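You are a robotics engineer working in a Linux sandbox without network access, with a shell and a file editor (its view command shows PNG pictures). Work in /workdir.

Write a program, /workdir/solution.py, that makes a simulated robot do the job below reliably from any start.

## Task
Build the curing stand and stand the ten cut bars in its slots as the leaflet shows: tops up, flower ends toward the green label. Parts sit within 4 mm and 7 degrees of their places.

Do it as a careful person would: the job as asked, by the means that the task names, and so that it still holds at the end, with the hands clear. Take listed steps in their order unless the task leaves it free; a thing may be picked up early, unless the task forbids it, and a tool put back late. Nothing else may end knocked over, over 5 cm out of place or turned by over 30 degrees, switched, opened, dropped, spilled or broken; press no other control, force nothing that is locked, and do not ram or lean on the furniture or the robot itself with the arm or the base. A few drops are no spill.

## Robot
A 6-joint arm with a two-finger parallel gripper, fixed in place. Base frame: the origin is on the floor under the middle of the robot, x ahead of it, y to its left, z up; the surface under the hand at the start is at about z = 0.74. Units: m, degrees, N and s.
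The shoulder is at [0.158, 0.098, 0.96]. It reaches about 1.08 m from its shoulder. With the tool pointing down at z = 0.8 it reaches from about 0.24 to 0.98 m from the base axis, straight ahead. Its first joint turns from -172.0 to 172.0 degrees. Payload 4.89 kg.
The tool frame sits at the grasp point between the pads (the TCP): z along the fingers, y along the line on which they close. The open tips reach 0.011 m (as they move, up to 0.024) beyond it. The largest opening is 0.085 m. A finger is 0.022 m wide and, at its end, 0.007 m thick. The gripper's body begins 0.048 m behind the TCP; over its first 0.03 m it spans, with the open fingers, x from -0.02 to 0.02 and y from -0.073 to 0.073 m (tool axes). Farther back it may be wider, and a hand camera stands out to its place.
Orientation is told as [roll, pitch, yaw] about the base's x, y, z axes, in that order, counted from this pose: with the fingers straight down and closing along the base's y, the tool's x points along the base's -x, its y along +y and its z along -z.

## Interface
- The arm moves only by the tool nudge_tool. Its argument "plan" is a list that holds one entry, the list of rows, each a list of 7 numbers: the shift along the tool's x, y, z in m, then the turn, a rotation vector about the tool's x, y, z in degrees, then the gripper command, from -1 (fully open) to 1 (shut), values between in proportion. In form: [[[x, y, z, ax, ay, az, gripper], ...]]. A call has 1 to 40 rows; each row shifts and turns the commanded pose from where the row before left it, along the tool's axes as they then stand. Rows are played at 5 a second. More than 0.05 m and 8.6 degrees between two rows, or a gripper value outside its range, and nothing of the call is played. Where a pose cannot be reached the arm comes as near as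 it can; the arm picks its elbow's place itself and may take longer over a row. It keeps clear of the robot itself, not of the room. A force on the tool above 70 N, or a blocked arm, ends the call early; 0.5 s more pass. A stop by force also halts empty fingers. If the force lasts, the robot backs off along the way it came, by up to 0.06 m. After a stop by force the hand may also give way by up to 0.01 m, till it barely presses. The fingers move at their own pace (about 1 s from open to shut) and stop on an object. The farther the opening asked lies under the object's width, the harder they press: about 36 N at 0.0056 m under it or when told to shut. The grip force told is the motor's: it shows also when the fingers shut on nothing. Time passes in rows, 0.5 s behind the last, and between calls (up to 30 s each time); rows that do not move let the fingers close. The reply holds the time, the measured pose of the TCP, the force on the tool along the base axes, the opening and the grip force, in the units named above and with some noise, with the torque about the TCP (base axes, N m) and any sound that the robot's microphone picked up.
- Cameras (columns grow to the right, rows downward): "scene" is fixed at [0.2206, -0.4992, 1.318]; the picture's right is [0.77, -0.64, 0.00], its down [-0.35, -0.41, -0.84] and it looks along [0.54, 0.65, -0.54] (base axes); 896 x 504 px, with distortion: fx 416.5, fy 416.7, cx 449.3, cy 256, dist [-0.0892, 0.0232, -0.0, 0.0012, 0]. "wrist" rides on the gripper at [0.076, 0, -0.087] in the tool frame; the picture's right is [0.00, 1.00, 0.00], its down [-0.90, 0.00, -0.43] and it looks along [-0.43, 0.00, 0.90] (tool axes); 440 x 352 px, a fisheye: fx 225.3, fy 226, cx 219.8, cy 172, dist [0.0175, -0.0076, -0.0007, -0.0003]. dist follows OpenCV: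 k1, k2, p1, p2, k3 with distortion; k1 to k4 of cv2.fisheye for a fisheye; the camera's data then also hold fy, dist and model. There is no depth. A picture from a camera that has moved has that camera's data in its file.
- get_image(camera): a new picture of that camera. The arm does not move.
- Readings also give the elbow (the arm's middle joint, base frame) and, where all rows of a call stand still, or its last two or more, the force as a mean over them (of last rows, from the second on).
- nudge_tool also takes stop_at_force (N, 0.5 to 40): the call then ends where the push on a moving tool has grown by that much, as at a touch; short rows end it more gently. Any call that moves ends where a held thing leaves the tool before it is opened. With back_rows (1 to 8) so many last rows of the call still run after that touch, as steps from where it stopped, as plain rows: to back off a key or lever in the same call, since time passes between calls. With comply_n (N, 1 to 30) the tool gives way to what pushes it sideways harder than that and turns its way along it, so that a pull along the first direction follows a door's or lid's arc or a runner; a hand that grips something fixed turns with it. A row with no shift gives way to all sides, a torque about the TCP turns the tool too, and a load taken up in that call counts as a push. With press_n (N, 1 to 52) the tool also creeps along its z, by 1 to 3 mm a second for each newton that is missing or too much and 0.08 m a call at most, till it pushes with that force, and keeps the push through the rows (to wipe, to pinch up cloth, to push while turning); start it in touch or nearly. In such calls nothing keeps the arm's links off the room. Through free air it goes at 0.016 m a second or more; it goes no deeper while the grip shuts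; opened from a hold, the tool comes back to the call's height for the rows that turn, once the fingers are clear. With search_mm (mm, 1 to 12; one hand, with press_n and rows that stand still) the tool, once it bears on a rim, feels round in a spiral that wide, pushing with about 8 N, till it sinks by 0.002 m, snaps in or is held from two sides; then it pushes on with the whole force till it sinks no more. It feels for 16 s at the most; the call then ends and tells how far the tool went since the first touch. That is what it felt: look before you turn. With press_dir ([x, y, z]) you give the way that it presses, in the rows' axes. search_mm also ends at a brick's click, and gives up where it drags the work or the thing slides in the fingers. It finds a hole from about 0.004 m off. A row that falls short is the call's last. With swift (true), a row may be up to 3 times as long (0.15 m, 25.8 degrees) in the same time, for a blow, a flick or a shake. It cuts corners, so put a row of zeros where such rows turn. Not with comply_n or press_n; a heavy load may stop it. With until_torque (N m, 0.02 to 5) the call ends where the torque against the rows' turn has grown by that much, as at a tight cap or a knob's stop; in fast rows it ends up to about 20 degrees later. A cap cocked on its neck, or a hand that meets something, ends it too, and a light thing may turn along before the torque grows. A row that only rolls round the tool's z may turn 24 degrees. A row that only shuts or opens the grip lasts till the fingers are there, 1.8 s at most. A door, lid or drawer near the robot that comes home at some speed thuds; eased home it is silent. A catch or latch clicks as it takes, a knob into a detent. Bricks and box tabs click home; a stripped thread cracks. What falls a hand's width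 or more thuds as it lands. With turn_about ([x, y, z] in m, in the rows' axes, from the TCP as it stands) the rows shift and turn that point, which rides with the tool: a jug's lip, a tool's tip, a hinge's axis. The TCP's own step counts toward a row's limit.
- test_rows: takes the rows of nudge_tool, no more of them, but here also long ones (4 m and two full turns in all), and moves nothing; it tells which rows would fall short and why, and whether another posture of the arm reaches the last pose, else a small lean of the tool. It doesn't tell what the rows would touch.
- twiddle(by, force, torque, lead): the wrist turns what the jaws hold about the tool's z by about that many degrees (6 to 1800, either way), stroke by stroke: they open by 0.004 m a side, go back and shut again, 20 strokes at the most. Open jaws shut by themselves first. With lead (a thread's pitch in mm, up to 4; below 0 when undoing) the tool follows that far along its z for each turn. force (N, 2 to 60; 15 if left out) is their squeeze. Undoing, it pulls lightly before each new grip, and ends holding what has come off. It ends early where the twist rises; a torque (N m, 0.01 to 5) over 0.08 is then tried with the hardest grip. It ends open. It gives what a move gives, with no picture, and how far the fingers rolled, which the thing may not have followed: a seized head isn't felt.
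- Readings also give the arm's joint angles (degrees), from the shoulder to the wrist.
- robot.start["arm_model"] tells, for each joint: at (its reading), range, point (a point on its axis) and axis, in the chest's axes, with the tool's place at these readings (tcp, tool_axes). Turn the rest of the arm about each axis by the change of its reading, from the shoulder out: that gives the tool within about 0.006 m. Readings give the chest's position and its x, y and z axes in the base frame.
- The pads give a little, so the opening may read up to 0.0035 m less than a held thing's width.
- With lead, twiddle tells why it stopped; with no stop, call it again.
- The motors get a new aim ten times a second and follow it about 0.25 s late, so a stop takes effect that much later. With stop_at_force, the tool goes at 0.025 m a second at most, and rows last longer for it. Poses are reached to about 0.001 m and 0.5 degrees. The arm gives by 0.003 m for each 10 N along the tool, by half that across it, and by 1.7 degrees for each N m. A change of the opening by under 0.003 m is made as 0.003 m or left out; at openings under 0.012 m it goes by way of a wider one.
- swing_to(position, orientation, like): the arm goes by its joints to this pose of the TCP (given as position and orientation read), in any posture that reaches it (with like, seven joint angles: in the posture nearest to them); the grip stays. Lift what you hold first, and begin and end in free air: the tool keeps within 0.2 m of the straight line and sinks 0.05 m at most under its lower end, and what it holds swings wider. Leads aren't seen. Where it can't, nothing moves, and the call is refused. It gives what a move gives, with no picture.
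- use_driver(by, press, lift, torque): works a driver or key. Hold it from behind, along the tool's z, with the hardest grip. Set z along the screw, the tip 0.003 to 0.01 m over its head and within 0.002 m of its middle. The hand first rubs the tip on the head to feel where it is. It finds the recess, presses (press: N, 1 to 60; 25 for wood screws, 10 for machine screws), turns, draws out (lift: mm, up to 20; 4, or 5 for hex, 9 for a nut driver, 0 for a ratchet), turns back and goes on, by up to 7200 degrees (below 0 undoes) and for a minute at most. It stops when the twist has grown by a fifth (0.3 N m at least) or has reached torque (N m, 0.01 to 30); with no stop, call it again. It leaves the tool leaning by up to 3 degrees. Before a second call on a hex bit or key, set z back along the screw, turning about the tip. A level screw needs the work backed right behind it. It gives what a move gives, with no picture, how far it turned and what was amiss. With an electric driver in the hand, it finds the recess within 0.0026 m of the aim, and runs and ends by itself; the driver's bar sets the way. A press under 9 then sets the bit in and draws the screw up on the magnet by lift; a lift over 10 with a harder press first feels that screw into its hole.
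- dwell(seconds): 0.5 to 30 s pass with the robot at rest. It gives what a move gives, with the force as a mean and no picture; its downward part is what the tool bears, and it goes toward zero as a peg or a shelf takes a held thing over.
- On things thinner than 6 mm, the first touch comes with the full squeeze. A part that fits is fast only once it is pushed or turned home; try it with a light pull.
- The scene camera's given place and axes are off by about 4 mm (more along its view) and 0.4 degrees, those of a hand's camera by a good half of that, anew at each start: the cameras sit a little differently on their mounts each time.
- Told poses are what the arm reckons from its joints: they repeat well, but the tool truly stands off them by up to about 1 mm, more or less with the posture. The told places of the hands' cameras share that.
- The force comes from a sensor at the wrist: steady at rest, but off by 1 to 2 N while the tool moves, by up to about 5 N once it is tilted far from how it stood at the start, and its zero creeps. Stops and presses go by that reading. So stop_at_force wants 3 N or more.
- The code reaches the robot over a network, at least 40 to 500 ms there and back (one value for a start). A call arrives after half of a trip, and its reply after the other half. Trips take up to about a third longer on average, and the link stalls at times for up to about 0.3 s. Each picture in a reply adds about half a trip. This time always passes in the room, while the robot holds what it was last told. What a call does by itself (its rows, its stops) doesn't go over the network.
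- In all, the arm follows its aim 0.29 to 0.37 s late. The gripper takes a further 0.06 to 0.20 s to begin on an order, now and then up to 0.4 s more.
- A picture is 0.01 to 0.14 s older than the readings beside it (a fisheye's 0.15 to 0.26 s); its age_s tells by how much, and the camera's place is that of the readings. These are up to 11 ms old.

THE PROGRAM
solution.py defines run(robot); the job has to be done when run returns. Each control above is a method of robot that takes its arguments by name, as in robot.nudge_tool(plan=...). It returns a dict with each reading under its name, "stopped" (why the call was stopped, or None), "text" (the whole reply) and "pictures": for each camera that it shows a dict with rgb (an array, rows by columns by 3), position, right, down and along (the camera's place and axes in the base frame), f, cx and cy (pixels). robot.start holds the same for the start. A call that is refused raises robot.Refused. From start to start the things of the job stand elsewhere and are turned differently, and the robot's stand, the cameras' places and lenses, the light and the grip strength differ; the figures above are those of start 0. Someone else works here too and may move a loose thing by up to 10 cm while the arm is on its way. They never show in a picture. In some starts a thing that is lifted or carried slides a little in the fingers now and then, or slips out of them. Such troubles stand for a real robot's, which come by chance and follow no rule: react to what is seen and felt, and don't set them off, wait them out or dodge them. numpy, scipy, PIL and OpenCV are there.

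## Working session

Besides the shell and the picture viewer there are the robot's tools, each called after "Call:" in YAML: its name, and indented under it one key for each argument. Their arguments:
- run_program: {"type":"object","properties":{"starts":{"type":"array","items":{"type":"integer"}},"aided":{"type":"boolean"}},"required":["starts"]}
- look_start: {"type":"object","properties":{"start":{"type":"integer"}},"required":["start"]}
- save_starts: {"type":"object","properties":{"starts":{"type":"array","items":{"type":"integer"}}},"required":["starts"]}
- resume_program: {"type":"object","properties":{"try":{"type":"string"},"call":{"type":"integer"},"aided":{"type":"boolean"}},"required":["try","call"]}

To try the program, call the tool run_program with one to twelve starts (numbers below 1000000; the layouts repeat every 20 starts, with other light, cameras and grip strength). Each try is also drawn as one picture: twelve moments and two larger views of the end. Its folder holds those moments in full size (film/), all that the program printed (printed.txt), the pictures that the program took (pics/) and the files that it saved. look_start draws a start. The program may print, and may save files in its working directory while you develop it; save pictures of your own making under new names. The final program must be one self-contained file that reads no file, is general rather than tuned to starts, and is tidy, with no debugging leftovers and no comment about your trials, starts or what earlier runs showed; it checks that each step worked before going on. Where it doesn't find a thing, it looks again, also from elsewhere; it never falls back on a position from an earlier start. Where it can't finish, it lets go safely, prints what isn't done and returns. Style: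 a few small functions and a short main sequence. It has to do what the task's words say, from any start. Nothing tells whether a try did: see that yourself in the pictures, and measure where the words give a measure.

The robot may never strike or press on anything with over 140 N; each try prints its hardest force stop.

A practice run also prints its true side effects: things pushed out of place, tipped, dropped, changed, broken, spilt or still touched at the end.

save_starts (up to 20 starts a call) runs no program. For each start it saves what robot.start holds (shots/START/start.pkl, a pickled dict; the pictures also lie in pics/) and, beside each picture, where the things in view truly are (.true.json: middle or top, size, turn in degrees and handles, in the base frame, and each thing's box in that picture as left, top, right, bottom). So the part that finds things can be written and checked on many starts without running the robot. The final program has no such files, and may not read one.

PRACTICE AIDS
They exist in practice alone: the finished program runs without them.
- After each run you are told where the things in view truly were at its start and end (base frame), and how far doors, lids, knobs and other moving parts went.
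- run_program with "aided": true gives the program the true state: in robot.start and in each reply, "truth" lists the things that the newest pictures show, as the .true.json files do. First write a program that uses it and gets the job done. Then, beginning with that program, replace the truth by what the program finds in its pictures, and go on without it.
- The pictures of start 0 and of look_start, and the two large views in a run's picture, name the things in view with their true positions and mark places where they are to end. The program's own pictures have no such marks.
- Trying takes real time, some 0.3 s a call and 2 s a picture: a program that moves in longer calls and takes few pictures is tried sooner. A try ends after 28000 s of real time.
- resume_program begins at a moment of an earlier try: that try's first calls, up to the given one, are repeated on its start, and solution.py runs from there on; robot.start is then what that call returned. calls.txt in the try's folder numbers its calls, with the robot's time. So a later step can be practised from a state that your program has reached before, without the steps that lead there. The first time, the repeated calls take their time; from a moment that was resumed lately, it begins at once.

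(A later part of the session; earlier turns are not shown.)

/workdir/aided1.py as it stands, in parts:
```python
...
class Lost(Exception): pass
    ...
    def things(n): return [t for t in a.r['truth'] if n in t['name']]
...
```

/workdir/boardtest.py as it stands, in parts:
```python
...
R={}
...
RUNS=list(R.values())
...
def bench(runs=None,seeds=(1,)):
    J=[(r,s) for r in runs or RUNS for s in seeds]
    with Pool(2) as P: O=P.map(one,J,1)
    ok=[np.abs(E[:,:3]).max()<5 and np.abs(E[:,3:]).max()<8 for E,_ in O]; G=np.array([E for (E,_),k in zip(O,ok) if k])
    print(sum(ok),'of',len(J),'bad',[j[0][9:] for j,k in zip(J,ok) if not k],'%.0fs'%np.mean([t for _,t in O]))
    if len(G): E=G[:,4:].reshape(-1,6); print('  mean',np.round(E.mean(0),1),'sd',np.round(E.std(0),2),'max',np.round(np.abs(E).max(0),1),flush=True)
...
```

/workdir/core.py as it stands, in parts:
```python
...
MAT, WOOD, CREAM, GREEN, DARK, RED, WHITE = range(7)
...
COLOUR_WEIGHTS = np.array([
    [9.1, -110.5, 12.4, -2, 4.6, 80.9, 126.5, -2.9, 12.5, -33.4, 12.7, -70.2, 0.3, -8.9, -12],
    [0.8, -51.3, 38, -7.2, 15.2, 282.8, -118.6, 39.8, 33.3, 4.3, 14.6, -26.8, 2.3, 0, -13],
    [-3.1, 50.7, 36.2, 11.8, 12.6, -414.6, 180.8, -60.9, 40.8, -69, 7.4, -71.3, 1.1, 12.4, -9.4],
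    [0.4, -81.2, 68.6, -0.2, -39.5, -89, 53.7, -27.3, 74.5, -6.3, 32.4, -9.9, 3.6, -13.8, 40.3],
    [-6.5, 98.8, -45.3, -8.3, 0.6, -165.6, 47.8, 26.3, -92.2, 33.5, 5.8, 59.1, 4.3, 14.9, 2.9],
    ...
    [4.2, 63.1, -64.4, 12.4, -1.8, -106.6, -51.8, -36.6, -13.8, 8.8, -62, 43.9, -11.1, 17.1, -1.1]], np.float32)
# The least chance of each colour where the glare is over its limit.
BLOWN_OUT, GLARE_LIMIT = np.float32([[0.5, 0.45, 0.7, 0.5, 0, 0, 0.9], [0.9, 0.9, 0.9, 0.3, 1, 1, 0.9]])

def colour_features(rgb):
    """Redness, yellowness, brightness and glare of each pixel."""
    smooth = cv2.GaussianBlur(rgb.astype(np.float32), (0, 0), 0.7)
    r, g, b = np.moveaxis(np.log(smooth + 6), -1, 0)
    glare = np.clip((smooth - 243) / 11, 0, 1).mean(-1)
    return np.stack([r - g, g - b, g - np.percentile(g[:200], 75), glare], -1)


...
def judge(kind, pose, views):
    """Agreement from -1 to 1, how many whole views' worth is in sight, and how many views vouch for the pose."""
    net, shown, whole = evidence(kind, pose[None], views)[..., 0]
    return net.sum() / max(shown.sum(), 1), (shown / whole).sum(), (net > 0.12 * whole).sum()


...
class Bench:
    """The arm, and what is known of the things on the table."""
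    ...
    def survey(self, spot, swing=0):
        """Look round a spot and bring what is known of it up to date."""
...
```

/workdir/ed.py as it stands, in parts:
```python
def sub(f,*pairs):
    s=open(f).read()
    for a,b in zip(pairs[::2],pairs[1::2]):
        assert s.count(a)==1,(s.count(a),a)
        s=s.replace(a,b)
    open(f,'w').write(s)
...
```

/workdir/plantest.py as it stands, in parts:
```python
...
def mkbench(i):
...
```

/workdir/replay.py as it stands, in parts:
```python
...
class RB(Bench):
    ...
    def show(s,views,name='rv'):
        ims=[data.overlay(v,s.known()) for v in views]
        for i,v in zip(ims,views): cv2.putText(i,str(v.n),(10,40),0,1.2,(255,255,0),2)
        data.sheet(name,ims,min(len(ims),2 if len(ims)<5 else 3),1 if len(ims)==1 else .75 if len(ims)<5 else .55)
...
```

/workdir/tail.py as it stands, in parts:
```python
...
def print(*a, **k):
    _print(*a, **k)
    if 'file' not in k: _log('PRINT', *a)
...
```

```bash
cd /workdir && cat src/e_main.py
```

```text
# ---------------------------------------------------------------- the workplace

TABLE_MIDDLE = (0.7, 0)
LOOKOUTS = ((0.6, -0.3, 0), (0.72, -0.36, 80), (0.72, -0.04, 80), (0.58, 0, 0), (0.6, 0.32, 0), (0.72, 0.35, -80))


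def is_at(thing, goal):
    offset = inverse(goal) @ thing.pose
    if thing.kind is POST:
        return np.linalg.norm(offset[:3, 3]) < 0.006 and abs(offset[2, 2]) > 0.993
    if thing.kind is DECK:
        return np.linalg.norm(offset[:3, 3]) < 0.005 and min(abs(offset[0, 0]), offset[2, 2]) > 0.999
    return np.linalg.norm(offset[:3, 3]) < 0.005 and offset[0, 0] > 0.993 and offset[2, 2] > 0.98


def shift(things, plate, pose):
    """Move things along with a plate that is now seen at this pose."""
    change = pose @ inverse(plate.pose)
    for thing in things:
        thing.pose = change @ thing.pose


def label_contrast(pose, views):
    """How much greener the middle of the base's -x side is than its ends, weighted by how well it is seen."""
    side, contrast = mesh(-0.056, np.linspace(-0.135, 0.135, 55), 0.009), 0
    for view in views:
        pixels, worth, distance = view.locate(np.float32(carry(inverse(view.camera) @ pose, side)))
        weights = worth * max(-0.056 - (inverse(pose) @ view.camera)[0, 3], 0) / distance ** 3 + 1e-9
        redness = cv2.remap(colour_features(view.rgb), pixels[None], None, cv2.INTER_LINEAR)[0, :, 0]
        contrast += weights * (redness - np.average(redness, weights=weights)) @ (np.abs(side[:, 1]) > 0.08)
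    return contrast


def read_table(views, things):
    """Walls to keep the arm off the room on both sides of the table, and points well inside its bare mat."""
    xs, ys = np.linspace(0.25, 0.95, 71), np.linspace(-0.85, 0.85, 171)
    grid = mesh(xs, ys, TABLE).reshape(len(xs), len(ys), 3)
    covered = clearance(grid[:, :, None] + 0.01 * Z, 0, things) < 0.009
    mat = cv2.medianBlur(np.uint8(covered | (sum(view.vote(grid, MAT) for view in views) > 0.5)), 3)
    along, across = np.cumsum(mat.mean(1) - 0.3), np.cumsum(mat.mean(0) - 0.3)
    front, right, left = xs[along.argmin()], ys[across.argmin()], ys[across.argmax()]
    walls = [Thing(WALL, frame((x, y, TABLE))) for x, y in ((front - 0.4, left + 0.3), (front + 0.35, right - 0.33))]
    spots = grid[::2, ::2][cv2.erode(mat, np.ones((11, 11)))[::2, ::2] > 0]
    return walls, spots[np.hypot(spots[:, 0], spots[:, 1]) < 0.82]


class Bench:
    """The arm, and what is known of the things on the table."""

    def __init__(self, robot):
        self.robot, self.arm, self.lens = robot, Arm(robot), Lens(robot.start["pictures"]["wrist"])
        self.things = [Thing(kind) for kind in [BASE, DECK, LEAFLET] + [BOARD] * 2 + [POST] * 4 + [BAR] * 10]
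        self.base, self.deck, self.leaflet = self.things[:3]
        self.spots, self.walls, self.roofed = None, [], []

    def known(self, *but):
        return [thing for thing in self.things + self.walls if thing.pose is not None and thing not in but]

    def missing(self, kind=None):
        return [thing for thing in self.things if thing.pose is None and kind in (thing.kind, None)]

    def steps(self):
        """The leaflet's steps in their order: what goes where."""
        level = top = raised(self.base.pose, DECK_HEIGHT)
        if self.deck.pose is not None and is_at(self.deck, level):
            top = min(self.deck.pose @ turn("z", [0, 180]), key=lambda pose: apart(pose, level)[1])
        return [("lower bars", BAR, self.base.pose @ frame(SLOTS + (BASE_PLATE + 0.038) * Z)),
                ("posts", POST, self.base.pose @ frame(HOLES + (BASE_PLATE + POST_SHAFT / 2) * Z)),
                ("upper deck", DECK, level[None]),
                ("upper bars", BAR, top @ frame(SLOTS + (DECK_PLATE + 0.038) * Z))]

    def sitting(self, kind, goal):
        return [thing for thing in self.known() if thing.kind is kind and is_at(thing, goal)]

    def seated(self):
        steps = self.steps() if self.base.pose is not None else []
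        return [thing for _, kind, goals in steps for goal in goals for thing in self.sitting(kind, goal)]

    def open_steps(self):
        if self.base.pose is None:
            raise Trouble("the stand's base is not in sight")
        steps = [(name, kind, [goal for goal in goals if not self.sitting(kind, goal)])
                 for name, kind, goals in self.steps()]
        return [step for step in steps if step[2]]

    def travel(self, goal, held=None, grasp=None):
        load = cargo(held.kind, grasp, self.arm.aim) if held else None
        way = route(self.arm.aim, goal, round(self.arm.width, 3) if held else self.arm.opening, self.known(held), load)
        if way is None:
            raise Trouble("there is no clear way")
        self.arm.move(*way, step=0.025 if held else 0.04)

    def look(self):
        picture = self.robot.get_image(camera="wrist")["pictures"]["wrist"]
        return View(self.lens, picture, self.arm.pose, min(self.arm.width, WIDEST))

    def look_from(self, stations):
        """One view from each station, taken at the first of its poses that the hand can get to."""
        if apart(stations[-1][0], self.arm.pose) < apart(stations[0][0], self.arm.pose):
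            stations = stations[::-1]
        views = []
        for poses in stations:
            for pose in poses[room(poses, WIDEST, self.known(), spare=0.008) > 0.015][:1]:
                if route(self.arm.aim, pose, self.arm.opening, self.known()):
                    self.travel(pose)
                    self.arm.grip(WIDEST)
                    views.append(self.look())
        if len(views) < 2:
            raise Trouble("the hand can't get to where it would see")
        return views

    def overview(self, swing=0):
        """Views of the whole table from high above."""
        above = frame(mesh([0, -0.04, -0.08, -0.12], 0, TABLE + 0.34))
        return self.look_from([above @ frame((x, y, 0)) @ turn("z", yaw + swing) @ DOWN for x, y, yaw in LOOKOUTS])

    def orbit(self, spot, swing=0):
        """Close views of a spot from four sides."""
        tall = self.deck.pose is not None and np.linalg.norm(self.deck.pose[:2, 3] - spot[:2]) < 0.24
        level = self.deck.pose[2, 3] if tall else TABLE
        facing = frame((*spot[:2], level + 0.03)) @ turn("z", np.degrees(np.arctan2(spot[1], spot[0])) - 12 + swing)
        poses = np.array([frame((0.04 - height * np.tan(np.radians(lean + 20)), 0, height)) @ turn("y", -lean) @ DOWN
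                          for lean in (12, 0, -12, -24) for height in (0.17, 0.22, 0.28)])
        centres = facing @ frame(np.outer([0, -0.04, -0.08, -0.14, -0.21, -0.28], X))[:, None]
        return self.look_from([(centres @ turn("z", yaw) @ poses).reshape(-1, 4, 4) for yaw in (-100, -10, 70, 150)])

    def focus(self, views, thing):
        focus(views, thing.kind, self.known(thing))

    def refit(self, thing, views):
        """Fit a thing to the views, and forget its place unless they show it there."""
        others = self.known(thing)
        if thing.kind.edges is not None:
            tilted, match = Thing(thing.kind, thing.pose), align([thing], views)
            if thing.pose[2, 3] > TABLE + 0.001 and (better := align([tilted], views, FREE)) > match + 0.1:
                thing.pose, match = tilted.pose, better
            there = match > 0.4
        else:
            solids = [] if thing.kind is BOARD else others
            pose = fit(thing.kind, thing.pose, views, thing.kind.freedom, 0.001, others=solids)
            if thing.kind is POST:
                axis = carry(pose, np.outer(np.linspace(-0.5, 0.5, 21), POST_SHAFT * Z))
                underside = axis - 0.008 * np.hypot(*pose[:2, 2]) * Z
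                pose = raised(pose, -min(clearance(underside, 0, others), 0.004))
            agreement, _, witnesses = judge(thing.kind, pose, views)
            if thing in self.seated() and agreement < judge(thing.kind, thing.pose, views)[0] + 0.025:
                pose, witnesses = thing.pose, 2
            thing.pose = pose
            there = agreement > 0.15 and witnesses >= 2 and clearance(carry(pose, thing.kind.shell), 0, others) < 0.012
        if not there:
            thing.pose = None
        return there

    def find(self, thing, views, spot, reach, freedom):
        self.focus(views, thing)
        thing.pose = search(thing.kind, views, self.known(thing), spot, reach, freedom)
        return thing.pose is not None

    def find_missing(self, views, spot, *searches):
        for kind, freedom in searches:
            for thing in self.missing(kind):
                if not (self.find(thing, views, spot, 0.17, freedom) and self.refit(thing, views)):
                    break

    def check(self, views, spot):
        """Check on what should be near a spot, and find what is missing."""
        for thing in self.known(*self.roofed)[::-1]:
            if np.linalg.norm(thing.pose[:2, 3] - spot[:2]) < 0.19 and thing.kind not in (LEAFLET, WALL):
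                self.focus(views, thing)
                if judge(thing.kind, thing.pose, views)[1] > 0.8:
                    self.refit(thing, views)
        self.find_missing(views, spot, (BASE, LEVEL), (BOARD, LEVEL), (DECK, LEVEL), (BAR, FREE), (POST, FREE))

    def check_row(self, views, seats):
        """Read a row of slots anew if it is in disorder, and keep the reading that the views support best."""
        bars = [t for t in self.known() if t.kind is BAR and apart(t.pose, seats)[0].min() < 0.04]
        if self.missing(BAR) or set(bars) - set(self.seated()):
            others, free = self.known(*bars), bars + self.missing(BAR)
            rows = [bars, fit_row(seats, views, others), fit_row(seats[::-1], views, others)]
            rows = [row for row in rows if len(bars) <= len(row) <= len(free)]
            for bar, seen in zip(free, max(rows, key=lambda row: support(row, views, others))):
                bar.pose = seen.pose

    def survey(self, spot, swing=0):
        """Look round a spot and bring what is known of it up to date."""
        views = self.orbit(spot, swing)
        self.find_missing(views, spot, (DECK, LEVEL), (DECK, FREE))
        if self.deck.pose is not None:
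            seated = self.seated()
            self.roofed = [t for t in seated + [self.base] if self.deck in seated and t.pose[2, 3] < TABLE + 0.1]
        self.check(views, spot)
        if self.base.pose is not None and np.linalg.norm(self.base.pose[:2, 3] - spot[:2]) < 0.19:
            self.check_row(views, self.steps()[-1 if self.roofed else 0][2])
        self.check(views, spot)
        if self.roofed and self.deck.pose is not None and abs(self.deck.pose[2, 3] - TABLE - DECK_HEIGHT) < 0.003:
            offset = inverse(self.base.pose) @ self.deck.pose
            level = twist(np.r_[offset[:2, 3], 0, 0, 0, np.arctan(offset[1, 0] / offset[0, 0])])
            shift(self.roofed, self.base, self.base.pose @ level)

    def take_stock(self, spots, swing=0):
        """Survey the spots, then wherever the overview hints at a missing thing."""
        for spot in spots:
            self.survey(spot, swing)
        views, fruitless = self.missing() and self.overview(swing), 0
        while self.missing() and fruitless < 3:
            wanted = self.missing()
            hint = Thing(wanted[fruitless % len(wanted)].kind)
            if self.find(hint, views, TABLE_MIDDLE, 0.6, hint.kind.freedom):
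                with contextlib.suppress(Trouble):
                    self.survey(hint.pose[:3, 3], swing - 25 * fruitless)
            fruitless += len(self.missing()) >= len(wanted)

    def calibrate(self, views):
        """Tell the base from the deck by its height, and its front by the label; fit the camera's mount to both."""
        for poses in itertools.permutations([self.base.pose, self.deck.pose]):
            self.lens.mount, self.base.pose, self.deck.pose = np.eye(4), *poses
            focus(views, BASE, [])
            if align([self.base, self.deck], views, calibrate=True) > 0.75:
                self.focus(views, self.base)
                self.base.pose = max(self.base.pose @ turn("z", [0, 180]), key=lambda pose: label_contrast(pose, views))
                return
        raise Trouble("the plates do not match their models")

    def first_look(self, swing=0):
        """Find the large things and the table's edges, calibrate, and find the rest."""
        views = self.overview(swing)
        self.lens.mount, self.lens.tint = np.eye(4), mat_tint([view.rgb for view in views])
        for thing in self.known():
            thing.pose = None
        for thing in self.things[:5]:
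            area = (self.base.pose[:3, 3] + 0.3 * X, 0.35) if thing.kind is LEAFLET else (TABLE_MIDDLE, 0.55)
            if not self.find(thing, views, *area, LEVEL):
                raise Trouble(f"the {thing.kind.name} is not in sight")
        focus(views, None, self.known())
        self.walls, spots = read_table(views, self.known())
        views += self.orbit((self.base.pose + self.deck.pose)[:3, 3] / 2, swing)
        self.calibrate(views)
        self.focus(views, self.leaflet)
        self.leaflet.pose = fit(LEAFLET, self.leaflet.pose, views, LEVEL, step=0.007)
        if judge(LEAFLET, self.leaflet.pose, views)[0] < 0.3:
            raise Trouble("the leaflet does not match its model")
        self.spots = spots
        self.take_stock(sorted((board.pose[:3, 3] for board in self.things[3:5]), key=lambda spot: -spot[1]))


# ---------------------------------------------------------------- choosing the next move

WAITING = {BAR: [np.eye(4), turn("y", [90, -90]), turn("x", [90, -90])], POST: [turn("y", 90)], DECK: [np.eye(4)]}


def rest_places(bench, thing, rests):
    """Roomy places nearby where a part can wait, lying in one of these ways with its top toward the robot."""
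    on_board = mesh(np.linspace(-0.07, 0.02, 5), np.linspace(-0.09, 0.09, 9), BOARD_PLATE)
    others, radius = bench.known(thing), 0.07 + 0.01 * thing.waits
    spots = np.concatenate([bench.spots] + [carry(board.pose, on_board) for board in others if board.kind is BOARD])
    crowding = (np.minimum(clearance(spots[:, None] + radius * Z, radius, others), 0)
                + 5 * np.minimum(clearance(spots[:, None] + mesh(*[(-0.04, 0, 0.04)] * 2, 0.005), 0.005, others), 0))
    order = np.argsort(np.linalg.norm(spots - thing.pose[:3, 3], axis=1) - 12 * crowding)
    poses = (turn("z", range(0, 360, 15))[:, None] @ rests).reshape(-1, 4, 4)
    poses[:, 2, 3] = -carry(poses, thing.kind.shell)[..., 2].min(1)
    for spot in spots[order[[0, 3, 10, 25, 50, 89]]]:
        yield frame(spot) @ poses[poses[:, :3, 2] @ unit(spot * (1, 1, 0)) < 0.01]


def gap(thing, other):
    return box_distance(carry(inverse(other.pose) @ thing.pose, thing.kind.shell), other.kind.boxes).min()


def candidates(bench, kind):
    """The parts worth moving: one that has gone astray or else the next one due, then those around it."""
    def stray(thing):
        footprints = np.abs(carry(inverse([plate.pose for plate in plates]) @ thing.pose, thing.kind.shell))
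        return thing.fallen or thing.kind is not DECK and (footprints < (0.055, 0.14, 1)).all(-1).any()

    def order(thing):
        x, y, _ = (inverse(bench.base.pose) @ thing.pose)[:3, 3]
        return (0, abs(thing.pose[2, 2])) if stray(thing) else (1, np.hypot(x, y) + 0.4 * (y > 0.2))

    plates, seated = [thing for thing in bench.known() if thing.kind in (BASE, DECK)], bench.seated()
    movable = [t for t in bench.known(*bench.roofed) if t.kind in (BAR, POST) or t.kind is DECK and t not in seated]
    loose = sorted((t for t in movable if t not in seated and (t.kind is kind or stray(t))), key=order)
    blockers = [t for t in movable if loose and t not in loose and t.waits < 2 and gap(loose[0], t) < 0.06]
    return loose[:1] + sorted(loose[1:] + blockers, key=lambda thing: gap(loose[0], thing))


def destinations(bench, thing, goals):
    """Sets of places to try for a part, each with its plate: the goals first, then places to wait."""
    def order(goal):
        return abs(goal[1, 3] - thing.pose[1, 3]) - goal[0, 3]

    for goal in sorted(goals, key=order, reverse=thing.kind is BAR):
        yield goal[None], bench.deck if goal[2, 3] > TABLE + 0.13 else bench.base
    for rests in WAITING[thing.kind] if thing.waits < 6 else ():
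        for places in rest_places(bench, thing, rests):
            yield places, None


def plan_transfer(bench, thing, goals, variety):
    """The first plan for a part that has clear routes, and the plate on which it ends; or None."""
    others = bench.known(thing)
    for ends, plate in destinations(bench, thing, goals):
        strays = bench.known(thing, plate, bench.base, *bench.seated()) if plate else others
        ends = ends[clearance(carry(raised(ends, 0.006), thing.kind.shell), 0.004, strays) > 0]
        for plan in plans(thing, ends, others, variety) if len(ends) else ():
            start, end = plan.start @ plan.grasp, raised(plan.goal @ plan.grasp, POISE)
            load, opening = cargo(thing.kind, plan.grasp, start), min(bench.arm.opening, plan.grip.opening)
            if (route(start, end, plan.grip.width, others, load)
                    and route(bench.arm.aim, backed(start, HOVER), opening, bench.known())):
                return plan, plate
    return None


def plan_shove(bench, post):
    """Tool poses that push a lying post by one end toward the open, with the back of a finger; or None."""
    others, leans, strokes = bench.known(post), turn("zxy", [0, 180], [0, 20, -20], [0, 15, -15]), []
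    for end, side, slant in itertools.product((1, -1), (1, -1), (0.6, 0.3, 0.15, 0)):
        tip, ahead = carry(post.pose, 0.064 * end * Z)[0], unit(-end * post.pose[:3, 2] * (1, 1, 0))
        aside = side * np.cross(Z, ahead)
        points = tip + 0.007 * aside - 0.002 * Z + [-0.021 * ahead, -0.006 * ahead, 0.05 * (ahead + slant * aside)]
        hands = frame(axes=np.c_[np.cross(ahead, Z), ahead, Z]) @ leans @ DOWN
        gain = 2 * slant + 150 * clearance((tip + 0.17 * ahead + 0.025 * Z)[None], 0.03, others)
        strokes += [(frame(points) @ hand @ frame(-tip_reach(NEARLY_SHUT) * Z), gain) for hand in hands]
    ways, gains = map(np.array, zip(*strokes))
    costs = strain(ways, NEARLY_SHUT, NEARLY_SHUT, others, (HOVER / 2, HOVER)).max(1) - gains
    return ways[costs.argmin()] if np.isfinite(costs.min()) else None


# ---------------------------------------------------------------- handling

NUDGES = sorted(0.0025 * mesh(range(-3, 4), range(-2, 3), 0), key=lambda step: np.hypot(step[0], 1.6 * step[1]))[:19]


def pick(bench, thing, plan):
    """Check that a part is still there, take it, and give the tool's pose in the part's frame."""
    arm, name = bench.arm, thing.kind.name
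    arm.grip(min(arm.opening, plan.grip.opening))
    bench.travel(backed(plan.start @ plan.grasp, HOVER))
    arm.grip(plan.grip.opening)
    views, seen = [bench.look()], Thing(thing.kind, plan.start)
    bench.focus(views, thing)
    if thing.kind is DECK:
        there = align([seen], views) > 0.5
    else:
        seen.pose = fit(thing.kind, plan.start, views, FREE, 0.01)
        there = judge(thing.kind, seen.pose, views)[0] > 0.1
    if not there or apart(seen.pose, plan.start)[0] > 0.004:
        raise Trouble(f"the {name} is not where it was")
    pose = (seen.pose if thing.kind is DECK else plan.start) @ plan.grasp
    if arm.move(pose, step=0.005, touch=6) and arm.pose[2, 3] > pose[2, 3] + 0.003:
        raise Trouble(f"the fingers met something on the way to the {name}")
    reached = (plan.grasp @ inverse(pose) @ arm.pose)[:3, 3]
    arm.grip(0)
    if not -0.005 < arm.width - plan.grip.width < 0.003:
        raise Trouble(f"the fingers did not close on the {name}")
    return frame(reached * (1 - np.abs(plan.grasp[:3, 1])), plan.grasp[:3, :3])


def aim_again(bench, thing, goal, grasp, before, plate):
    """Look whether the part has slid in the fingers or the plate has moved; give the goal and grasp as they now are."""
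    view, closing = bench.look(), np.abs(grasp[:3, 1])
    hand = inverse(view.camera) @ bench.arm.pose
    thing.pose = view.camera @ track(thing.kind, hand @ inverse(grasp), before, view, np.r_[1 - closing, closing])
    if thing.kind is POST:
        bench.focus([view], thing)
        thing.pose = bench.arm.pose @ inverse(grasp)
        slid, turned = (fit(POST, thing.pose, [view], np.array([0, 0, 1, 0, free, 0]), 0.002) for free in (0, 1))
        thing.pose = turned if apart(turned, thing.pose)[1] > 8 else slid
    if plate and thing.kind is not DECK:
        bench.focus([view], plate)
        seen, place_on_plate = Thing(plate.kind, plate.pose), inverse(plate.pose) @ goal
        match = align([seen], [view])
        if match < 0.2:
            raise Trouble(f"the {plate.kind.name} is not where it was")
        if match > 0.8:
            shift(bench.seated() + [bench.base], plate, seen.pose)
            goal = plate.pose @ place_on_plate
    return goal, inverse(thing.pose) @ bench.arm.pose


def lower(arm, thing, goal, grasp, nudges):
    """Lower the held part, with each nudge in turn, till it is felt to rest at its full depth."""
    for nudge in nudges:
        seat = goal @ frame(nudge) @ grasp
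        arm.move(raised(seat, 0.021), step=0.01)
        arm.move(raised(seat, -0.008), step=0.0025, touch=5)
        if arm.pose[2, 3] < seat[2, 3] + (0.004 if thing.kind is DECK else 0.006):
            thing.pose = goal
            return
    raise Trouble(f"the {thing.kind.name} does not go down")


def place(bench, thing, plan, grasp, plate):
    """Carry the held part to its goal and seat it; put it back if that fails."""
    before = bench.look()
    try:
        bench.travel(raised(plan.goal @ grasp, POISE), thing, grasp)
        goal, held = aim_again(bench, thing, plan.goal, grasp, before, plate)
        lower(bench.arm, thing, goal, held, NUDGES if plate else NUDGES[:1])
    except Trouble:
        if bench.arm.holding():
            bench.travel(raised(plan.start @ grasp, POISE), thing, grasp)
            stood_in_hole = thing.kind is POST and plan.start[2, 2] > 0.99
            start, held = aim_again(bench, thing, plan.start, grasp, before, None)
            lower(bench.arm, thing, start, held, NUDGES[:9 if stood_in_hole else 1])
        raise


def let_go(arm, opening):
    arm.grip(opening)
    ways = frame(np.outer([0.055, 0.04, 0.02, 0], Z)) @ arm.aim
    arm.move(ways[np.argmax(posture(ways, 0.004)[0])], step=0.015)


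def transfer(bench, thing, plan, plate):
    """Pick and place a part. If that fails, leave it resting on something and forget where it is."""
    arm = bench.arm
    try:
        place(bench, thing, plan, pick(bench, thing, plan), plate)
    except Trouble:
        thing.pose, thing.fallen = None, True
        if arm.holding():
            with contextlib.suppress(Trouble):
                arm.move(raised(arm.aim, TABLE - arm.aim[2, 3]), step=0.003, touch=4)
        let_go(arm, max(plan.grip.opening, round(min(arm.width + 0.004, WIDEST), 3)))
        raise
    thing.waits, thing.fallen = thing.waits + (not plate), False
    let_go(arm, release_opening(plan.grip))


def shove(bench, post, way):
    post.waits += 1
    bench.arm.grip(NEARLY_SHUT)
    bench.travel(raised(way[0], HOVER))
    bench.arm.move(*way, step=0.002, touch=5)
    post.pose = None
    let_go(bench.arm, NEARLY_SHUT)
    bench.take_stock([way[-1, :3, 3]])


def advance(bench, setbacks):
    """Make the next move toward the first open step, and inspect the stand when that step is complete."""
    _, kind, goals = bench.open_steps()[0]
    for thing in candidates(bench, kind):
        due = thing.kind is kind and thing not in bench.seated()
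        if found := plan_transfer(bench, thing, goals if due else [], 0.3 * setbacks):
            transfer(bench, thing, *found)
            if len(goals) == 1 and thing in bench.seated():
                bench.take_stock([bench.base.pose[:3, 3]])
            return
        lying = thing.kind is POST and abs(thing.pose[2, 2]) < 0.5
        if lying and thing.waits < 4 and (way := plan_shove(bench, thing)) is not None:
            shove(bench, thing, way)
            return
    raise Trouble(f"no {kind.name} can be taken")


def run(robot):
    bench, setbacks, undone = Bench(robot), 0, ["everything"]
    for _ in range(60):
        try:
            if bench.spots is None:
                bench.first_look(-10 * setbacks)
            elif setbacks:
                bench.take_stock([bench.arm.pose[:3, 3]], 10 - 10 * setbacks)
            undone = [f"{name} ({len(goals)} missing)" for name, _, goals in bench.open_steps()]
            if not undone:
                break
            advance(bench, setbacks)
            setbacks = 0
        except Trouble as trouble:
            print(f"Looking again: {trouble}")
            setbacks += 1
            if setbacks == 6:
                break
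    print("Not done: " + ", ".join(undone) if undone else "The stand is built and holds all ten bars.")
```

```bash
cd /workdir && cat boardtest.py replay.py ed.py build.py; cat lean.py; nproc; ls runs | tail -30
```

```text
# finding bars/posts on the boards, on the saved pictures of all runs
from replay import *
from plantest import mkbench
from multiprocessing import Pool
import os
R={}
for d in sorted(glob.glob('/workdir/runs/0*_start*')):
    r=d.split('/')[-1]
    if int(r[:3])>=15 and 'resum' not in open(d+'/calls.txt').read() and r[:3] not in('018','019','021'): R.setdefault(r.split('start')[1],r)
RUNS=list(R.values())
def pre(r):
    f=f'/tmp/pre_{r}.pkl'; b=RB(r)
    if not os.path.exists(f):
        b.take_stock=lambda *a:0; b.first_look(); pickle.dump(([t.pose for t in b.things],b.lens.mount,b.lens.tint,[w.pose for w in b.walls],b.spots,b.at),open(f,'wb'))
    P,b.lens.mount,b.lens.tint,W,b.spots,b.at=pickle.load(open(f,'rb'))
    for t,p in zip(b.things,P): t.pose=p
    b.walls=[Thing(WALL,w) for w in W]; return b
def one(a):
    r,seed=a; b=pre(r); core.RANDOM=np.random.default_rng(seed); T=mkbench(int(r.split('start')[1])%20); t0=time.process_time()
    for s in sorted((t.pose[:3,3] for t in b.things[3:5]),key=lambda s:-s[1]): b.survey(s)
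    E=[]
    for u in T.things[5:]:
        c=[t.pose for t in b.known() if t.kind is u.kind]; p=min(c,key=lambda p:apart(u.pose,p)[0]) if c else np.eye(4)
        E.append([*(p-u.pose)[:3,3]*1e3,*(Rotation.from_matrix(p[:3,:3]@u.pose[:3,:3].T).as_rotvec(degrees=True) if u.kind is BAR else [*np.degrees(p[:2,2]),0])])
    return np.array(E),time.process_time()-t0
def bench(runs=None,seeds=(1,)):
    J=[(r,s) for r in runs or RUNS for s in seeds]
    with Pool(2) as P: O=P.map(one,J,1)
    ok=[np.abs(E[:,:3]).max()<5 and np.abs(E[:,3:]).max()<8 for E,_ in O]; G=np.array([E for (E,_),k in zip(O,ok) if k])
    print(sum(ok),'of',len(J),'bad',[j[0][9:] for j,k in zip(J,ok) if not k],'%.0fs'%np.mean([t for _,t in O]))
    if len(G): E=G[:,4:].reshape(-1,6); print('  mean',np.round(E.mean(0),1),'sd',np.round(E.std(0),2),'max',np.round(np.abs(E).max(0),1),flush=True)
if __name__=='__main__': bench(seeds=[int(a) for a in sys.argv[1:]] or (1,))
# offline replay of the vision on the saved pictures of any run
import sys,glob,json,pickle,time; sys.path.insert(0,'/workdir')
from core import *
import core,data
CAM=frame((.076,0,-.087),np.array([[0,1,0],[-.9026,0,-.4305],[-.4305,0,.9026]]).T)
def pics(run):
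    d=glob.glob('/workdir/runs/'+run+'*')[0]; P={}
    for f in sorted(glob.glob(d+'/pics/*wrist.png')):
        p=json.load(open(f[:-3]+'json')); p['file']=f; P[int(f.split('/')[-1].split('_')[0])]=p
    return P
class RB(Bench):
    def __init__(s,run):
        s.P=pics(run); s.order=sorted(s.P); s.at=1
        class R: start=dict(position=[.6,0,1.05],orientation=[0,0,0],grip_width=.085,pictures=dict(wrist=s.pic(0)))
        Bench.__init__(s,R)
    def pic(s,n):
        p=s.P[n]; p['rgb']=cv2.imread(p['file'])[...,::-1].copy(); return p
    def view(s,n,w=WIDEST):
        p=s.pic(n); told=frame(p['position'],np.array([p[a] for a in ('right','down','along')]).T)
        v=View(s.lens,p,told@inverse(CAM),w); v.n=n; v.tool=told@inverse(CAM); return v
    def seek(s,n): s.at=s.order.index(n)
    def take(s,k): s.at+=k; s.last=[s.view(n) for n in s.order[s.at-k:s.at]]; return s.last
    def overview(s,*a): return s.take(6)
    def orbit(s,*a): return s.take(4)
    def show(s,views,name='rv'):
        ims=[data.overlay(v,s.known()) for v in views]
        for i,v in zip(ims,views): cv2.putText(i,str(v.n),(10,40),0,1.2,(255,255,0),2)
        data.sheet(name,ims,min(len(ims),2 if len(ims)<5 else 3),1 if len(ims)==1 else .75 if len(ims)<5 else .55)
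def truth(layout,name):
    for k in range(layout%20,80,20):
        for c in ('scene','wrist'):
            for t in json.load(open(f'/workdir/shots/{k}/pics/000_{c}.true.json'))['things']:
                if name in t['name']: return t
def st(t): return t.kind.name+(' ?' if t.pose is None else '(%.0f %.0f %.0f; %.0f %.0f %.0f)'%(*t.pose[:3,3]*1e3,*Rotation.from_matrix(t.pose[:3,:3]).as_rotvec(degrees=True)))
def loaded(r):
    b=RB(r); P,b.lens.mount,b.lens.tint,W,b.spots,b.at=pickle.load(open(f'/tmp/fl_{r}.pkl','rb'))
    for t,p in zip(b.things,P): t.pose=p
    b.walls=[Thing(WALL,w) for w in W]; return b
def sub(f,*pairs):
    s=open(f).read()
    for a,b in zip(pairs[::2],pairs[1::2]):
        assert s.count(a)==1,(s.count(a),a)
        s=s.replace(a,b)
    open(f,'w').write(s)
def cut(f,a,b,new):
    s=open(f).read(); i=s.index(a); j=s.index(b,i+1) if b else len(s)
    open(f,'w').write(s[:i]+new+s[j:])
A,B,C,D,E=['/workdir/src/'+n+'.py' for n in ('a_base','b_models','c_vision','d_plan','e_main')]
import sys,glob,numpy as np
W=np.load('/workdir/W.npy').T
s=''.join(open(f).read() for f in sorted(glob.glob('/workdir/src/[a-z]_*.py')))
s=s.replace('@@W@@',',\n'.join('    ['+', '.join(f'{v+0:g}' for v in r)+']' for r in W))
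open('/workdir/core.py','w').write(s)
if len(sys.argv)>1: open('/workdir/solution.py','w').write(s+''.join(open(f).read() for f in sys.argv[1:] if f!='final'))
from replay import *
def rel(b):
    o=[]
    for t in b.things[9:]:
        if t.pose is None: o.append((-9,'?')); continue
        p=inverse(b.base.pose)@t.pose
        if abs(p[1,3])<.16: o.append((p[1,3],st(Thing(BAR,p))[3:]))
    return ' '.join(s for _,s in sorted(o)[::-1])
def setup(seated):
    b=loaded('023_start1009'); bars=sorted([t for t in b.things[9:] if t.pose[1,3]<0],key=lambda t:-t.pose[1,3])
    G=b.steps()[0][2][::-1]
    for t,k in zip(bars,seated): t.pose=None if k is None else G[k]
    return b,bars,G
def lean(G,a):
    s,r=np.sign(a),np.radians(abs(a)); y=-min(15,12.5+abs(a)/13)+12.5*np.cos(r)+38*np.sin(r); z=38*np.cos(r)+12.5*np.sin(r)-38
    return G@frame((0,s*y/1e3,z/1e3))@turn('x',-a)
CASES=[(n,{0:0,1:0,2:17,3:35}) for n in (105,138,154)]+[(n,{0:0,2:17,3:35,4:40}) for n in (179,192,207)]+[(n,{0:0,2:17,3:35}) for n in (257,273,289,310,326,342)]
def test(verbose=False):
    out=[]; t0=time.process_time()
    for n,cfg in CASES:
        b,bars,G=setup(list(cfg)[:-1]+[None])
        if n>250: bars[3].pose=frame((.666,-.205,.787))@turn('z',60)
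        b.seek(n); b.survey(b.base.pose[:3,3]-.05*Y); e=[]
        for k,a in list(cfg.items())[1:]:
            d=min(apart(t.pose,lean(G[k],a)) for t in b.known() if t.kind is BAR); e.append((d[0]*1e3,d[1]))
        out.append('%.0f/%.0f'%tuple(np.max(e,0)))
        if verbose: print(n,rel(b))
    return ' '.join(out)+' %.1fs'%((time.process_time()-t0)/len(CASES))
if __name__=='__main__': print(test(len(sys.argv)>1))
2
015_start64
016_start1
016_start3
016_start5
016_start6
017_start2
017_start4
017_start7
018_start4
019_start4
020_start10
020_start12
020_start9
021_start2
022_start1000
022_start1001
022_start1002
022_start1003
022_start1004
023_start1005
023_start1006
023_start1007
023_start1008
023_start1009
023_start1010
023_start1011
023_start1012
024_start1006
024_start1008
024_start1009
```

```bash
cd /workdir && python3 build.py && cat > t2.py <<'EOF'
from boardtest import *
import boardtest
BAD=[r for r in RUNS if r.split('start')[1] in('2','64','4','7','1012')]
print(BAD)
cm=core.colour_maps
def mk(k):
    def colour_maps(rgb, tint):
        features = np.dstack([np.ones(rgb.shape[:2], np.float32), colour_features(rgb) - tint])
        first, second = np.triu_indices(5)
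        chances = softmax(features[..., first] * features[..., second] @ COLOUR_WEIGHTS.T, axis=-1)
        p=chances[...,CREAM]; chances[...,CREAM]=k*p/(1+(k-1)*p)
        chances = np.maximum(chances, BLOWN_OUT * (features[..., 4:] > GLARE_LIMIT))
        return np.array([cv2.GaussianBlur(2 * chance - 1, (0, 0), 0.8) for chance in np.moveaxis(chances, -1, 0)])
    return colour_maps
for k in (1,4):
    core.colour_maps=mk(k); print(k); bench(BAD,(1,2))
EOF
time ./py t2.py
```

```text
['015_start2', '015_start64', '017_start4', '017_start7', '023_start1012']
1
1 of 10 bad ['2', '2', '64', '64', '4', '7', '7', '1012', '1012'] 20s
  mean [ 0.3 -0.4  0.9  0.1  0.1  0. ] sd [0.38 0.49 0.27 1.33 0.39 0.72] max [1.  1.4 1.4 2.3 0.8 1.3]
4
8 of 10 bad ['7', '7'] 20s
  mean [-0.8 -0.4  0.6  0.   0.3  0. ] sd [1.03 0.73 0.37 0.85 0.43 0.66] max [3.1 2.6 1.4 1.6 1.5 1.9]
real	3m29.214s
user	6m43.948s
sys	0m0.652s
```

```bash
cd /workdir && cat > t3.py <<'EOF'
exec(open('t2.py').read().split('for k in (1,4)')[0])
core.colour_maps=mk(4)
b=pre('017_start7'); core.RANDOM=np.random.default_rng(1)
orig=Bench.refit
def refit(s,t,v):
    a=st(t); p=t.pose; r=orig(s,t,v); print(a,'->',st(t),np.round(judge(t.kind,t.pose if r else p,v),2)); return r
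Bench.refit=refit
for i,s in enumerate(sorted((t.pose[:3,3] for t in b.things[3:5]),key=lambda s:-s[1])):
    b.survey(s); b.show(b.last,'rv%d'%i); print()
T=mkbench(7); print([st(t) for t in T.things[5:]])
EOF
time ./py t3.py
```

```text
['015_start2', '015_start64', '017_start4', '017_start7', '023_start1012']
board(614 272 740; 0 0 -11) -> board(614 271 740; 0 0 -10) [0.58 2.58 3.  ]
bar(563 184 788; -5 -90 -11) -> bar(563 184 789; -8 -90 -7) [0.62 2.57 3.  ]
bar(575 241 790; 6 -92 -25) -> bar ? [0.65 1.22 1.  ]
post(682 221 816; 3 2 -100) -> post(681 221 815; 0 1 -101) [0.77 2.17 3.  ]
post(696 299 817; 4 6 -148) -> post(696 299 815; 1 2 -149) [0.81 1.87 2.  ]
bar(563 184 789; -8 -90 -7) -> bar(563 183 789; -9 -90 -6) [0.62 2.57 3.  ]
post(696 299 815; 1 2 -149) -> post(696 299 815; 1 2 -147) [0.81 1.87 2.  ]
post(681 221 815; 0 1 -101) -> post(681 221 815; 1 1 -98) [0.77 2.16 3.  ]
board(614 271 740; 0 0 -10) -> board(614 272 740; 0 0 -10) [0.67 2.42 3.  ]
bar(575 242 790; 6 -91 -27) -> bar ? [0.65 1.23 1.  ]

board(651 -348 740; 0 0 -6) -> board(652 -347 740; 0 0 -5) [0.56 2.29 3.  ]
bar(603 -326 773; -30 -64 -87) -> bar(603 -325 785; -35 -78 -79) [0.59 1.23 2.  ]
bar(613 -264 782; -45 -58 -78) -> bar(615 -258 787; -49 -64 -78) [0.71 0.92 2.  ]
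bar(590 -407 775; -26 -64 -92) -> bar ? [0.79 0.72 1.  ]
post(729 -317 792; -14 -35 -97) -> post(723 -307 809; -8 -42 -97) [0.59 1.98 3.  ]
post(724 -299 850; 61 105 -53) -> post ? [0.47 0.99 1.  ]
bar(615 -258 787; -49 -64 -78) -> bar(615 -257 787; -46 -63 -76) [0.7  0.93 2.  ]
bar(603 -325 785; -35 -78 -79) -> bar ? [0.62 0.8  1.  ]
post(723 -307 809; -8 -42 -97) -> post(726 -304 814; -9 -26 -105) [0.76 1.82 3.  ]
board(652 -347 740; 0 0 -5) -> board(651 -347 740; 0 0 -5) [0.61 2.19 3.  ]
bar(592 -412 775; -32 -71 -93) -> bar ? [0.86 0.99 1.  ]
post(725 -402 776; -57 45 96) -> post ? [0.75 0.93 1.  ]

['post(722 -396 815; 0 0 -6)', 'post(729 -316 815; 0 0 -6)', 'post(680 220 815; 0 0 -11)', 'post(696 299 815; 0 0 -11)', 'bar(608 -445 788; -5 -90 -5)', 'bar(613 -396 788; -5 -90 -5)', 'bar(618 -346 788; -5 -90 -5)', 'bar(623 -296 788; -5 -90 -5)', 'bar(627 -246 788; -5 -90 -5)', 'bar(563 182 788; -9 -90 -9)', 'bar(572 231 788; -9 -90 -9)', 'bar(582 280 788; -9 -90 -9)', 'bar(591 329 788; -9 -90 -9)', 'bar(601 378 788; -9 -90 -9)']
real	0m14.617s
user	0m14.096s
sys	0m0.308s
```

```bash
cd /workdir && cat > t1.py <<'EOF'
from ed import *
sub(C,'''# The least chance of each colour where the glare is over its limit.
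''','''# Cream gets the benefit of the doubt, as it looks like wood in dull light.
FAVOUR = np.float32([0, 0, 3, 0, 0, 0, 0])
# The least chance of each colour where the glare is over its limit.
''','''    chances = np.maximum(chances, BLOWN_OUT * (features[..., 4:] > GLARE_LIMIT))
''','''    chances = (1 + FAVOUR) * chances / (1 + FAVOUR * chances)
    chances = np.maximum(chances, BLOWN_OUT * (features[..., 4:] > GLARE_LIMIT))
''')
sub('/workdir/boardtest.py',"RUNS=list(R.values())","RUNS=[r for r in R.values() if r!='017_start7']")
EOF
python3 t1.py; python3 build.py; time ./py boardtest.py; ./py lean.py
```

```text
25 of 25 bad [] 21s
  mean [-0.9 -0.1  0.8  0.1  0.2  0. ] sd [0.97 1.01 0.32 0.77 0.39 0.67] max [3.1 2.4 1.7 1.8 1.5 2.3]
2/4 3/5 1/3 3/7 2/8 4/8 7/12 7/12 4/10 7/12 1/3 2/2 4.8s
real	4m38.173s
user	8m37.502s
sys	0m1.181s
```

```bash
cd /workdir; cat fl.py plantest.py droptest.py; ls /tmp/fl_* ; cat runs/023_start1008/printed.txt; ls runs/023_start1008/pics | grep png | sed 's/_wrist.png//' | tr '\n' ' '
```

```text
from replay import *
for d in sorted(glob.glob('/workdir/runs/'+sys.argv[1]+'*')):
    r=d.split('/')[-1]; b=RB(r); b.first_look()
    pickle.dump(([t.pose for t in b.things],b.lens.mount,b.lens.tint,[w.pose for w in b.walls],b.spots,b.at),open(f'/tmp/fl_{r}.pkl','wb'))
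    b.at=1; V=b.take(10); b.focus(V,b.leaflet); print(r[9:],'%.2f'%judge(LEAFLET,b.leaflet.pose,V)[0],end='; ',flush=True)
import sys,time,json,pickle; sys.path.insert(0,'/workdir')
from core import *
def mkbench(i):
    T={}
    for c in ('scene','wrist'):
        for t in json.load(open(f'/workdir/shots/{i}/pics/000_{c}.true.json'))['things']: T[(t['name'],tuple(t['centre']))]=t
    class R: start=pickle.load(open(f'/workdir/shots/{i}/start.pkl','rb'))
    b=Bench(R); g=lambda n:sorted([t for t in T.values() if n in t['name']],key=lambda t:t['centre'][1])
    P=lambda t:frame(t['centre'])@turn('z',t['yaw']+90)
    b.base.pose=raised(P(g('base')[0]),-.016); b.deck.pose=raised(P(g('deck')[0]),-.013); b.things[2].pose=b.base.pose@frame((.11,0,0))
    po=g('post')
    for k in (0,1): b.things[3+k].pose=(P(po[2*k])+P(po[2*k+1]))/2@frame((-.075,0,-.075))
    for k in range(4): b.things[5+k].pose=P(po[k])
    for k,t in enumerate(g('soap')): b.things[9+k].pose=P(t)@turn('y',-90)
    x,y=b.base.pose[:2,3]; b.walls=[Thing(WALL,frame((x-.67,y+.665,TABLE))),Thing(WALL,frame((x+.08,y-.7,TABLE)))]
    b.spots=mesh(np.arange(-.21,.15,.02)+x,np.arange(-.56,.56,.02)+y,TABLE); b.spots=b.spots[np.hypot(*b.spots.T[:2])<.82]
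    return b
def choose(b,kind,goals,v):
    for t in candidates(b,kind):
        if f:=plan_transfer(b,t,goals if t.kind is kind and t not in b.seated() else [],v): return (t,*f)
        if t.kind is POST and abs(t.pose[2,2])<.5 and plan_shove(b,t) is not None: raise Trouble('shove')
    raise Trouble('stuck')
def desc(T): return '%+.0f/%.0f'%(np.degrees(np.arccos(min(1,-T[2,2])))*np.sign(T[0,2]+1e-6),np.degrees(last_joint(T)))
if __name__=='__main__':
  for i in map(int,sys.argv[1:]):
    b=mkbench(i); t0=time.time(); print(i,end=': ')
    for n in range(30):
        if not b.open_steps(): break
        name,kind,goals=b.open_steps()[0]; c=choose(b,kind,goals,0)
        if not c: print('STUCK',name,end=' '); break
        th,pl,plate=c; w=route(pl.start@pl.grasp,raised(pl.goal@pl.grasp,.035),pl.grip.width,b.known(th),carry(inverse(pl.grasp),th.kind.shell))
        print(kind.name[0]+('' if plate else '*')+'%.0f'%(pl.grip.opening*1000),desc(pl.start@pl.grasp)+'>'+desc(pl.goal@pl.grasp),'^%.0f'%(1000*(w[0][2,3]-(pl.start@pl.grasp)[2,3])),end='; ')
        th.pose=pl.goal; b.arm.aim=raised(pl.goal@pl.grasp,.04)
    print('%.0fs'%(time.time()-t0))
# offline: drop a part at a random stage, see whether the planner gets it to a goal.  usage: droptest.py first last
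from plantest import *
from multiprocessing import Pool
import os
def stages(i):
    f=f'/tmp/stages{i}.pkl'
    if not os.path.exists(f):
        b=mkbench(i); out=[]
        while b.open_steps():
            _,kind,goals=b.open_steps()[0]; th,pl,plate=choose(b,kind,goals,0)
            out.append(([t.pose for t in b.things],b.things.index(th),pl.goal)); th.pose=pl.goal; b.arm.aim=raised(pl.goal@pl.grasp,.04)
        pickle.dump(out,open(f,'wb'))
    return pickle.load(open(f,'rb'))
def settle(kind,pose,others):
    while clearance(carry(raised(pose,-.002),kind.shell),0,others)>0: pose=raised(pose,-.002)
    score=lambda P:-P[:,2,3]+4*np.minimum(clearance(carry(P,kind.shell),0,others),0)
    for s in (.004,.003,.001): pose=climb(score,pose[None],s*np.r_[1,1,1,[2/kind.radius]*3],25,40)[0]
    return pose
def case(n):
    R=np.random.default_rng(n); i=n%20; b=mkbench(i); st=stages(i); f=f'/tmp/case{n}.pkl'
    if n>=1000: st=[s for s in st if 5<=s[1]<9]
    poses,k,goal=st[R.integers(len(st))]
    for t,p in zip(b.things,poses): t.pose=p
    th=b.things[k]
    if not os.path.exists(f):
        u=R.random()*(R.random()<.65); p=th.pose[:3,3]*(1-u)+goal[:3,3]*u+R.normal(size=3)*(.03 if th.kind is not DECK else .01); p[2]=1.05
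        rest=turn('x',R.choice([90,-90])) if th.kind is not DECK else np.eye(4)
        q=settle(th.kind,frame(p)@turn('z',R.uniform(-180,180) if th.kind is not DECK else R.normal()*8)@rest,b.known(th))
        if n>=1000:
            d=frame(.001*unit(np.cross(Z,q[:3,2])))
            for _ in range(int(R.exponential(70))):
                if clearance(carry(raised(d@q,.002),POST.shell),0,b.known(th))<0: break
                q=d@q
            q=settle(POST,q,b.known(th))
        pickle.dump(q,open(f,'wb'))
    th.pose=pickle.load(open(f,'rb')); th.fallen=True; b.arm.aim=frame((.6,0,1.1))@DOWN
    se=b.seated(); b.roofed=[t for t in se+[b.base] if b.deck in se and t.pose[2,3]<TABLE+.1]
    return b,th
def one(n):
    b,th=case(n); t0=time.time(); rel=(inverse(b.base.pose)@th.pose)[:3,3]*1e3
    s='%d %s x%.2f %s up%s: '%(n,th.kind.name,b.base.pose[0,3],np.int32(rel),np.round(th.pose[2,:3],1)); ok=False
    for m in range(9):
        if th in b.seated(): ok=True; break
        _,kind,goals=b.open_steps()[0]
        try: t,pl,plate=choose(b,kind,goals,0)
        except Trouble as e: s+=str(e)+' '; break
        s+=(t.kind.name[0].upper() if t is th else t.kind.name[0])+('%.0f'%(pl.grip.width*1e3) if t is th else '')+('' if plate else '*')+' '
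        t.pose=pl.goal; t.waits+=not plate; t.fallen=False; b.arm.aim=raised(pl.goal@pl.grasp,.04); b.arm.opening=release_opening(pl.grip)
    return ok,s+'%.0fs'%(time.time()-t0)
if __name__=='__main__':
    a=list(map(int,sys.argv[1:])); P=Pool(2); P.map(stages,range(20))
    R=P.map(one,range(*a) if len(a)==2 else a,1)
    open('/tmp/drop.txt','w').write('\n'.join(s for _,s in R))
    for ok,s in R:
        if not ok or s.count('*')>3 or len(a)!=2: print('ok  ' if ok else 'FAIL',s)
    print(sum(ok for ok,_ in R),'of',len(R))
/tmp/fl_015_start0.pkl
/tmp/fl_015_start11.pkl
/tmp/fl_015_start2.pkl
/tmp/fl_015_start64.pkl
/tmp/fl_022_start1000.pkl
/tmp/fl_022_start1001.pkl
/tmp/fl_022_start1002.pkl
/tmp/fl_022_start1003.pkl
/tmp/fl_022_start1004.pkl
/tmp/fl_023_start1005.pkl
/tmp/fl_023_start1006.pkl
/tmp/fl_023_start1007.pkl
/tmp/fl_023_start1008.pkl
/tmp/fl_023_start1009.pkl
/tmp/fl_023_start1010.pkl
/tmp/fl_023_start1011.pkl
/tmp/fl_023_start1012.pkl
Looking again: the bar does not go down
Looking again: stopped in row 11: the held thing left the tool; the commanded pose is now the measured one
Looking again: no post can be taken
Looking again: no post can be taken
Looking again: no post can be taken
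Looking again: no post can be taken
Looking again: no post can be taken
Looking again: no post can be taken
Not done: posts (1 missing), upper deck (1 missing), upper bars (5 missing)
000_scene.png 000 002 005 007 010 012 015 018 020 023 025 028 030 033 035 038 040 043 045 049 053 056 065 068 071 079 083 085 099 102 105 150 159 161 163 165 169 172 175 182 186 188 200 203 206 213 216 218 220 223 227 229 236 240 242 249 253 259 261 263 266 268 270 272 274 276 278 281 283 285 287 289 291 293 296 299 302 304 312 314 316 318 320 322 324 327 329 331 333 335 337 339 342 344 346 348 350 352 354 356 358 361 363 365 367 369 372 374 376 378 380 382 384 386 388 390 393 395 397 399 401 403 405 407 409 412 414 416 418 420 422 424 426 428 431 433 435 437 439 441 443 445 447 449 451 
```

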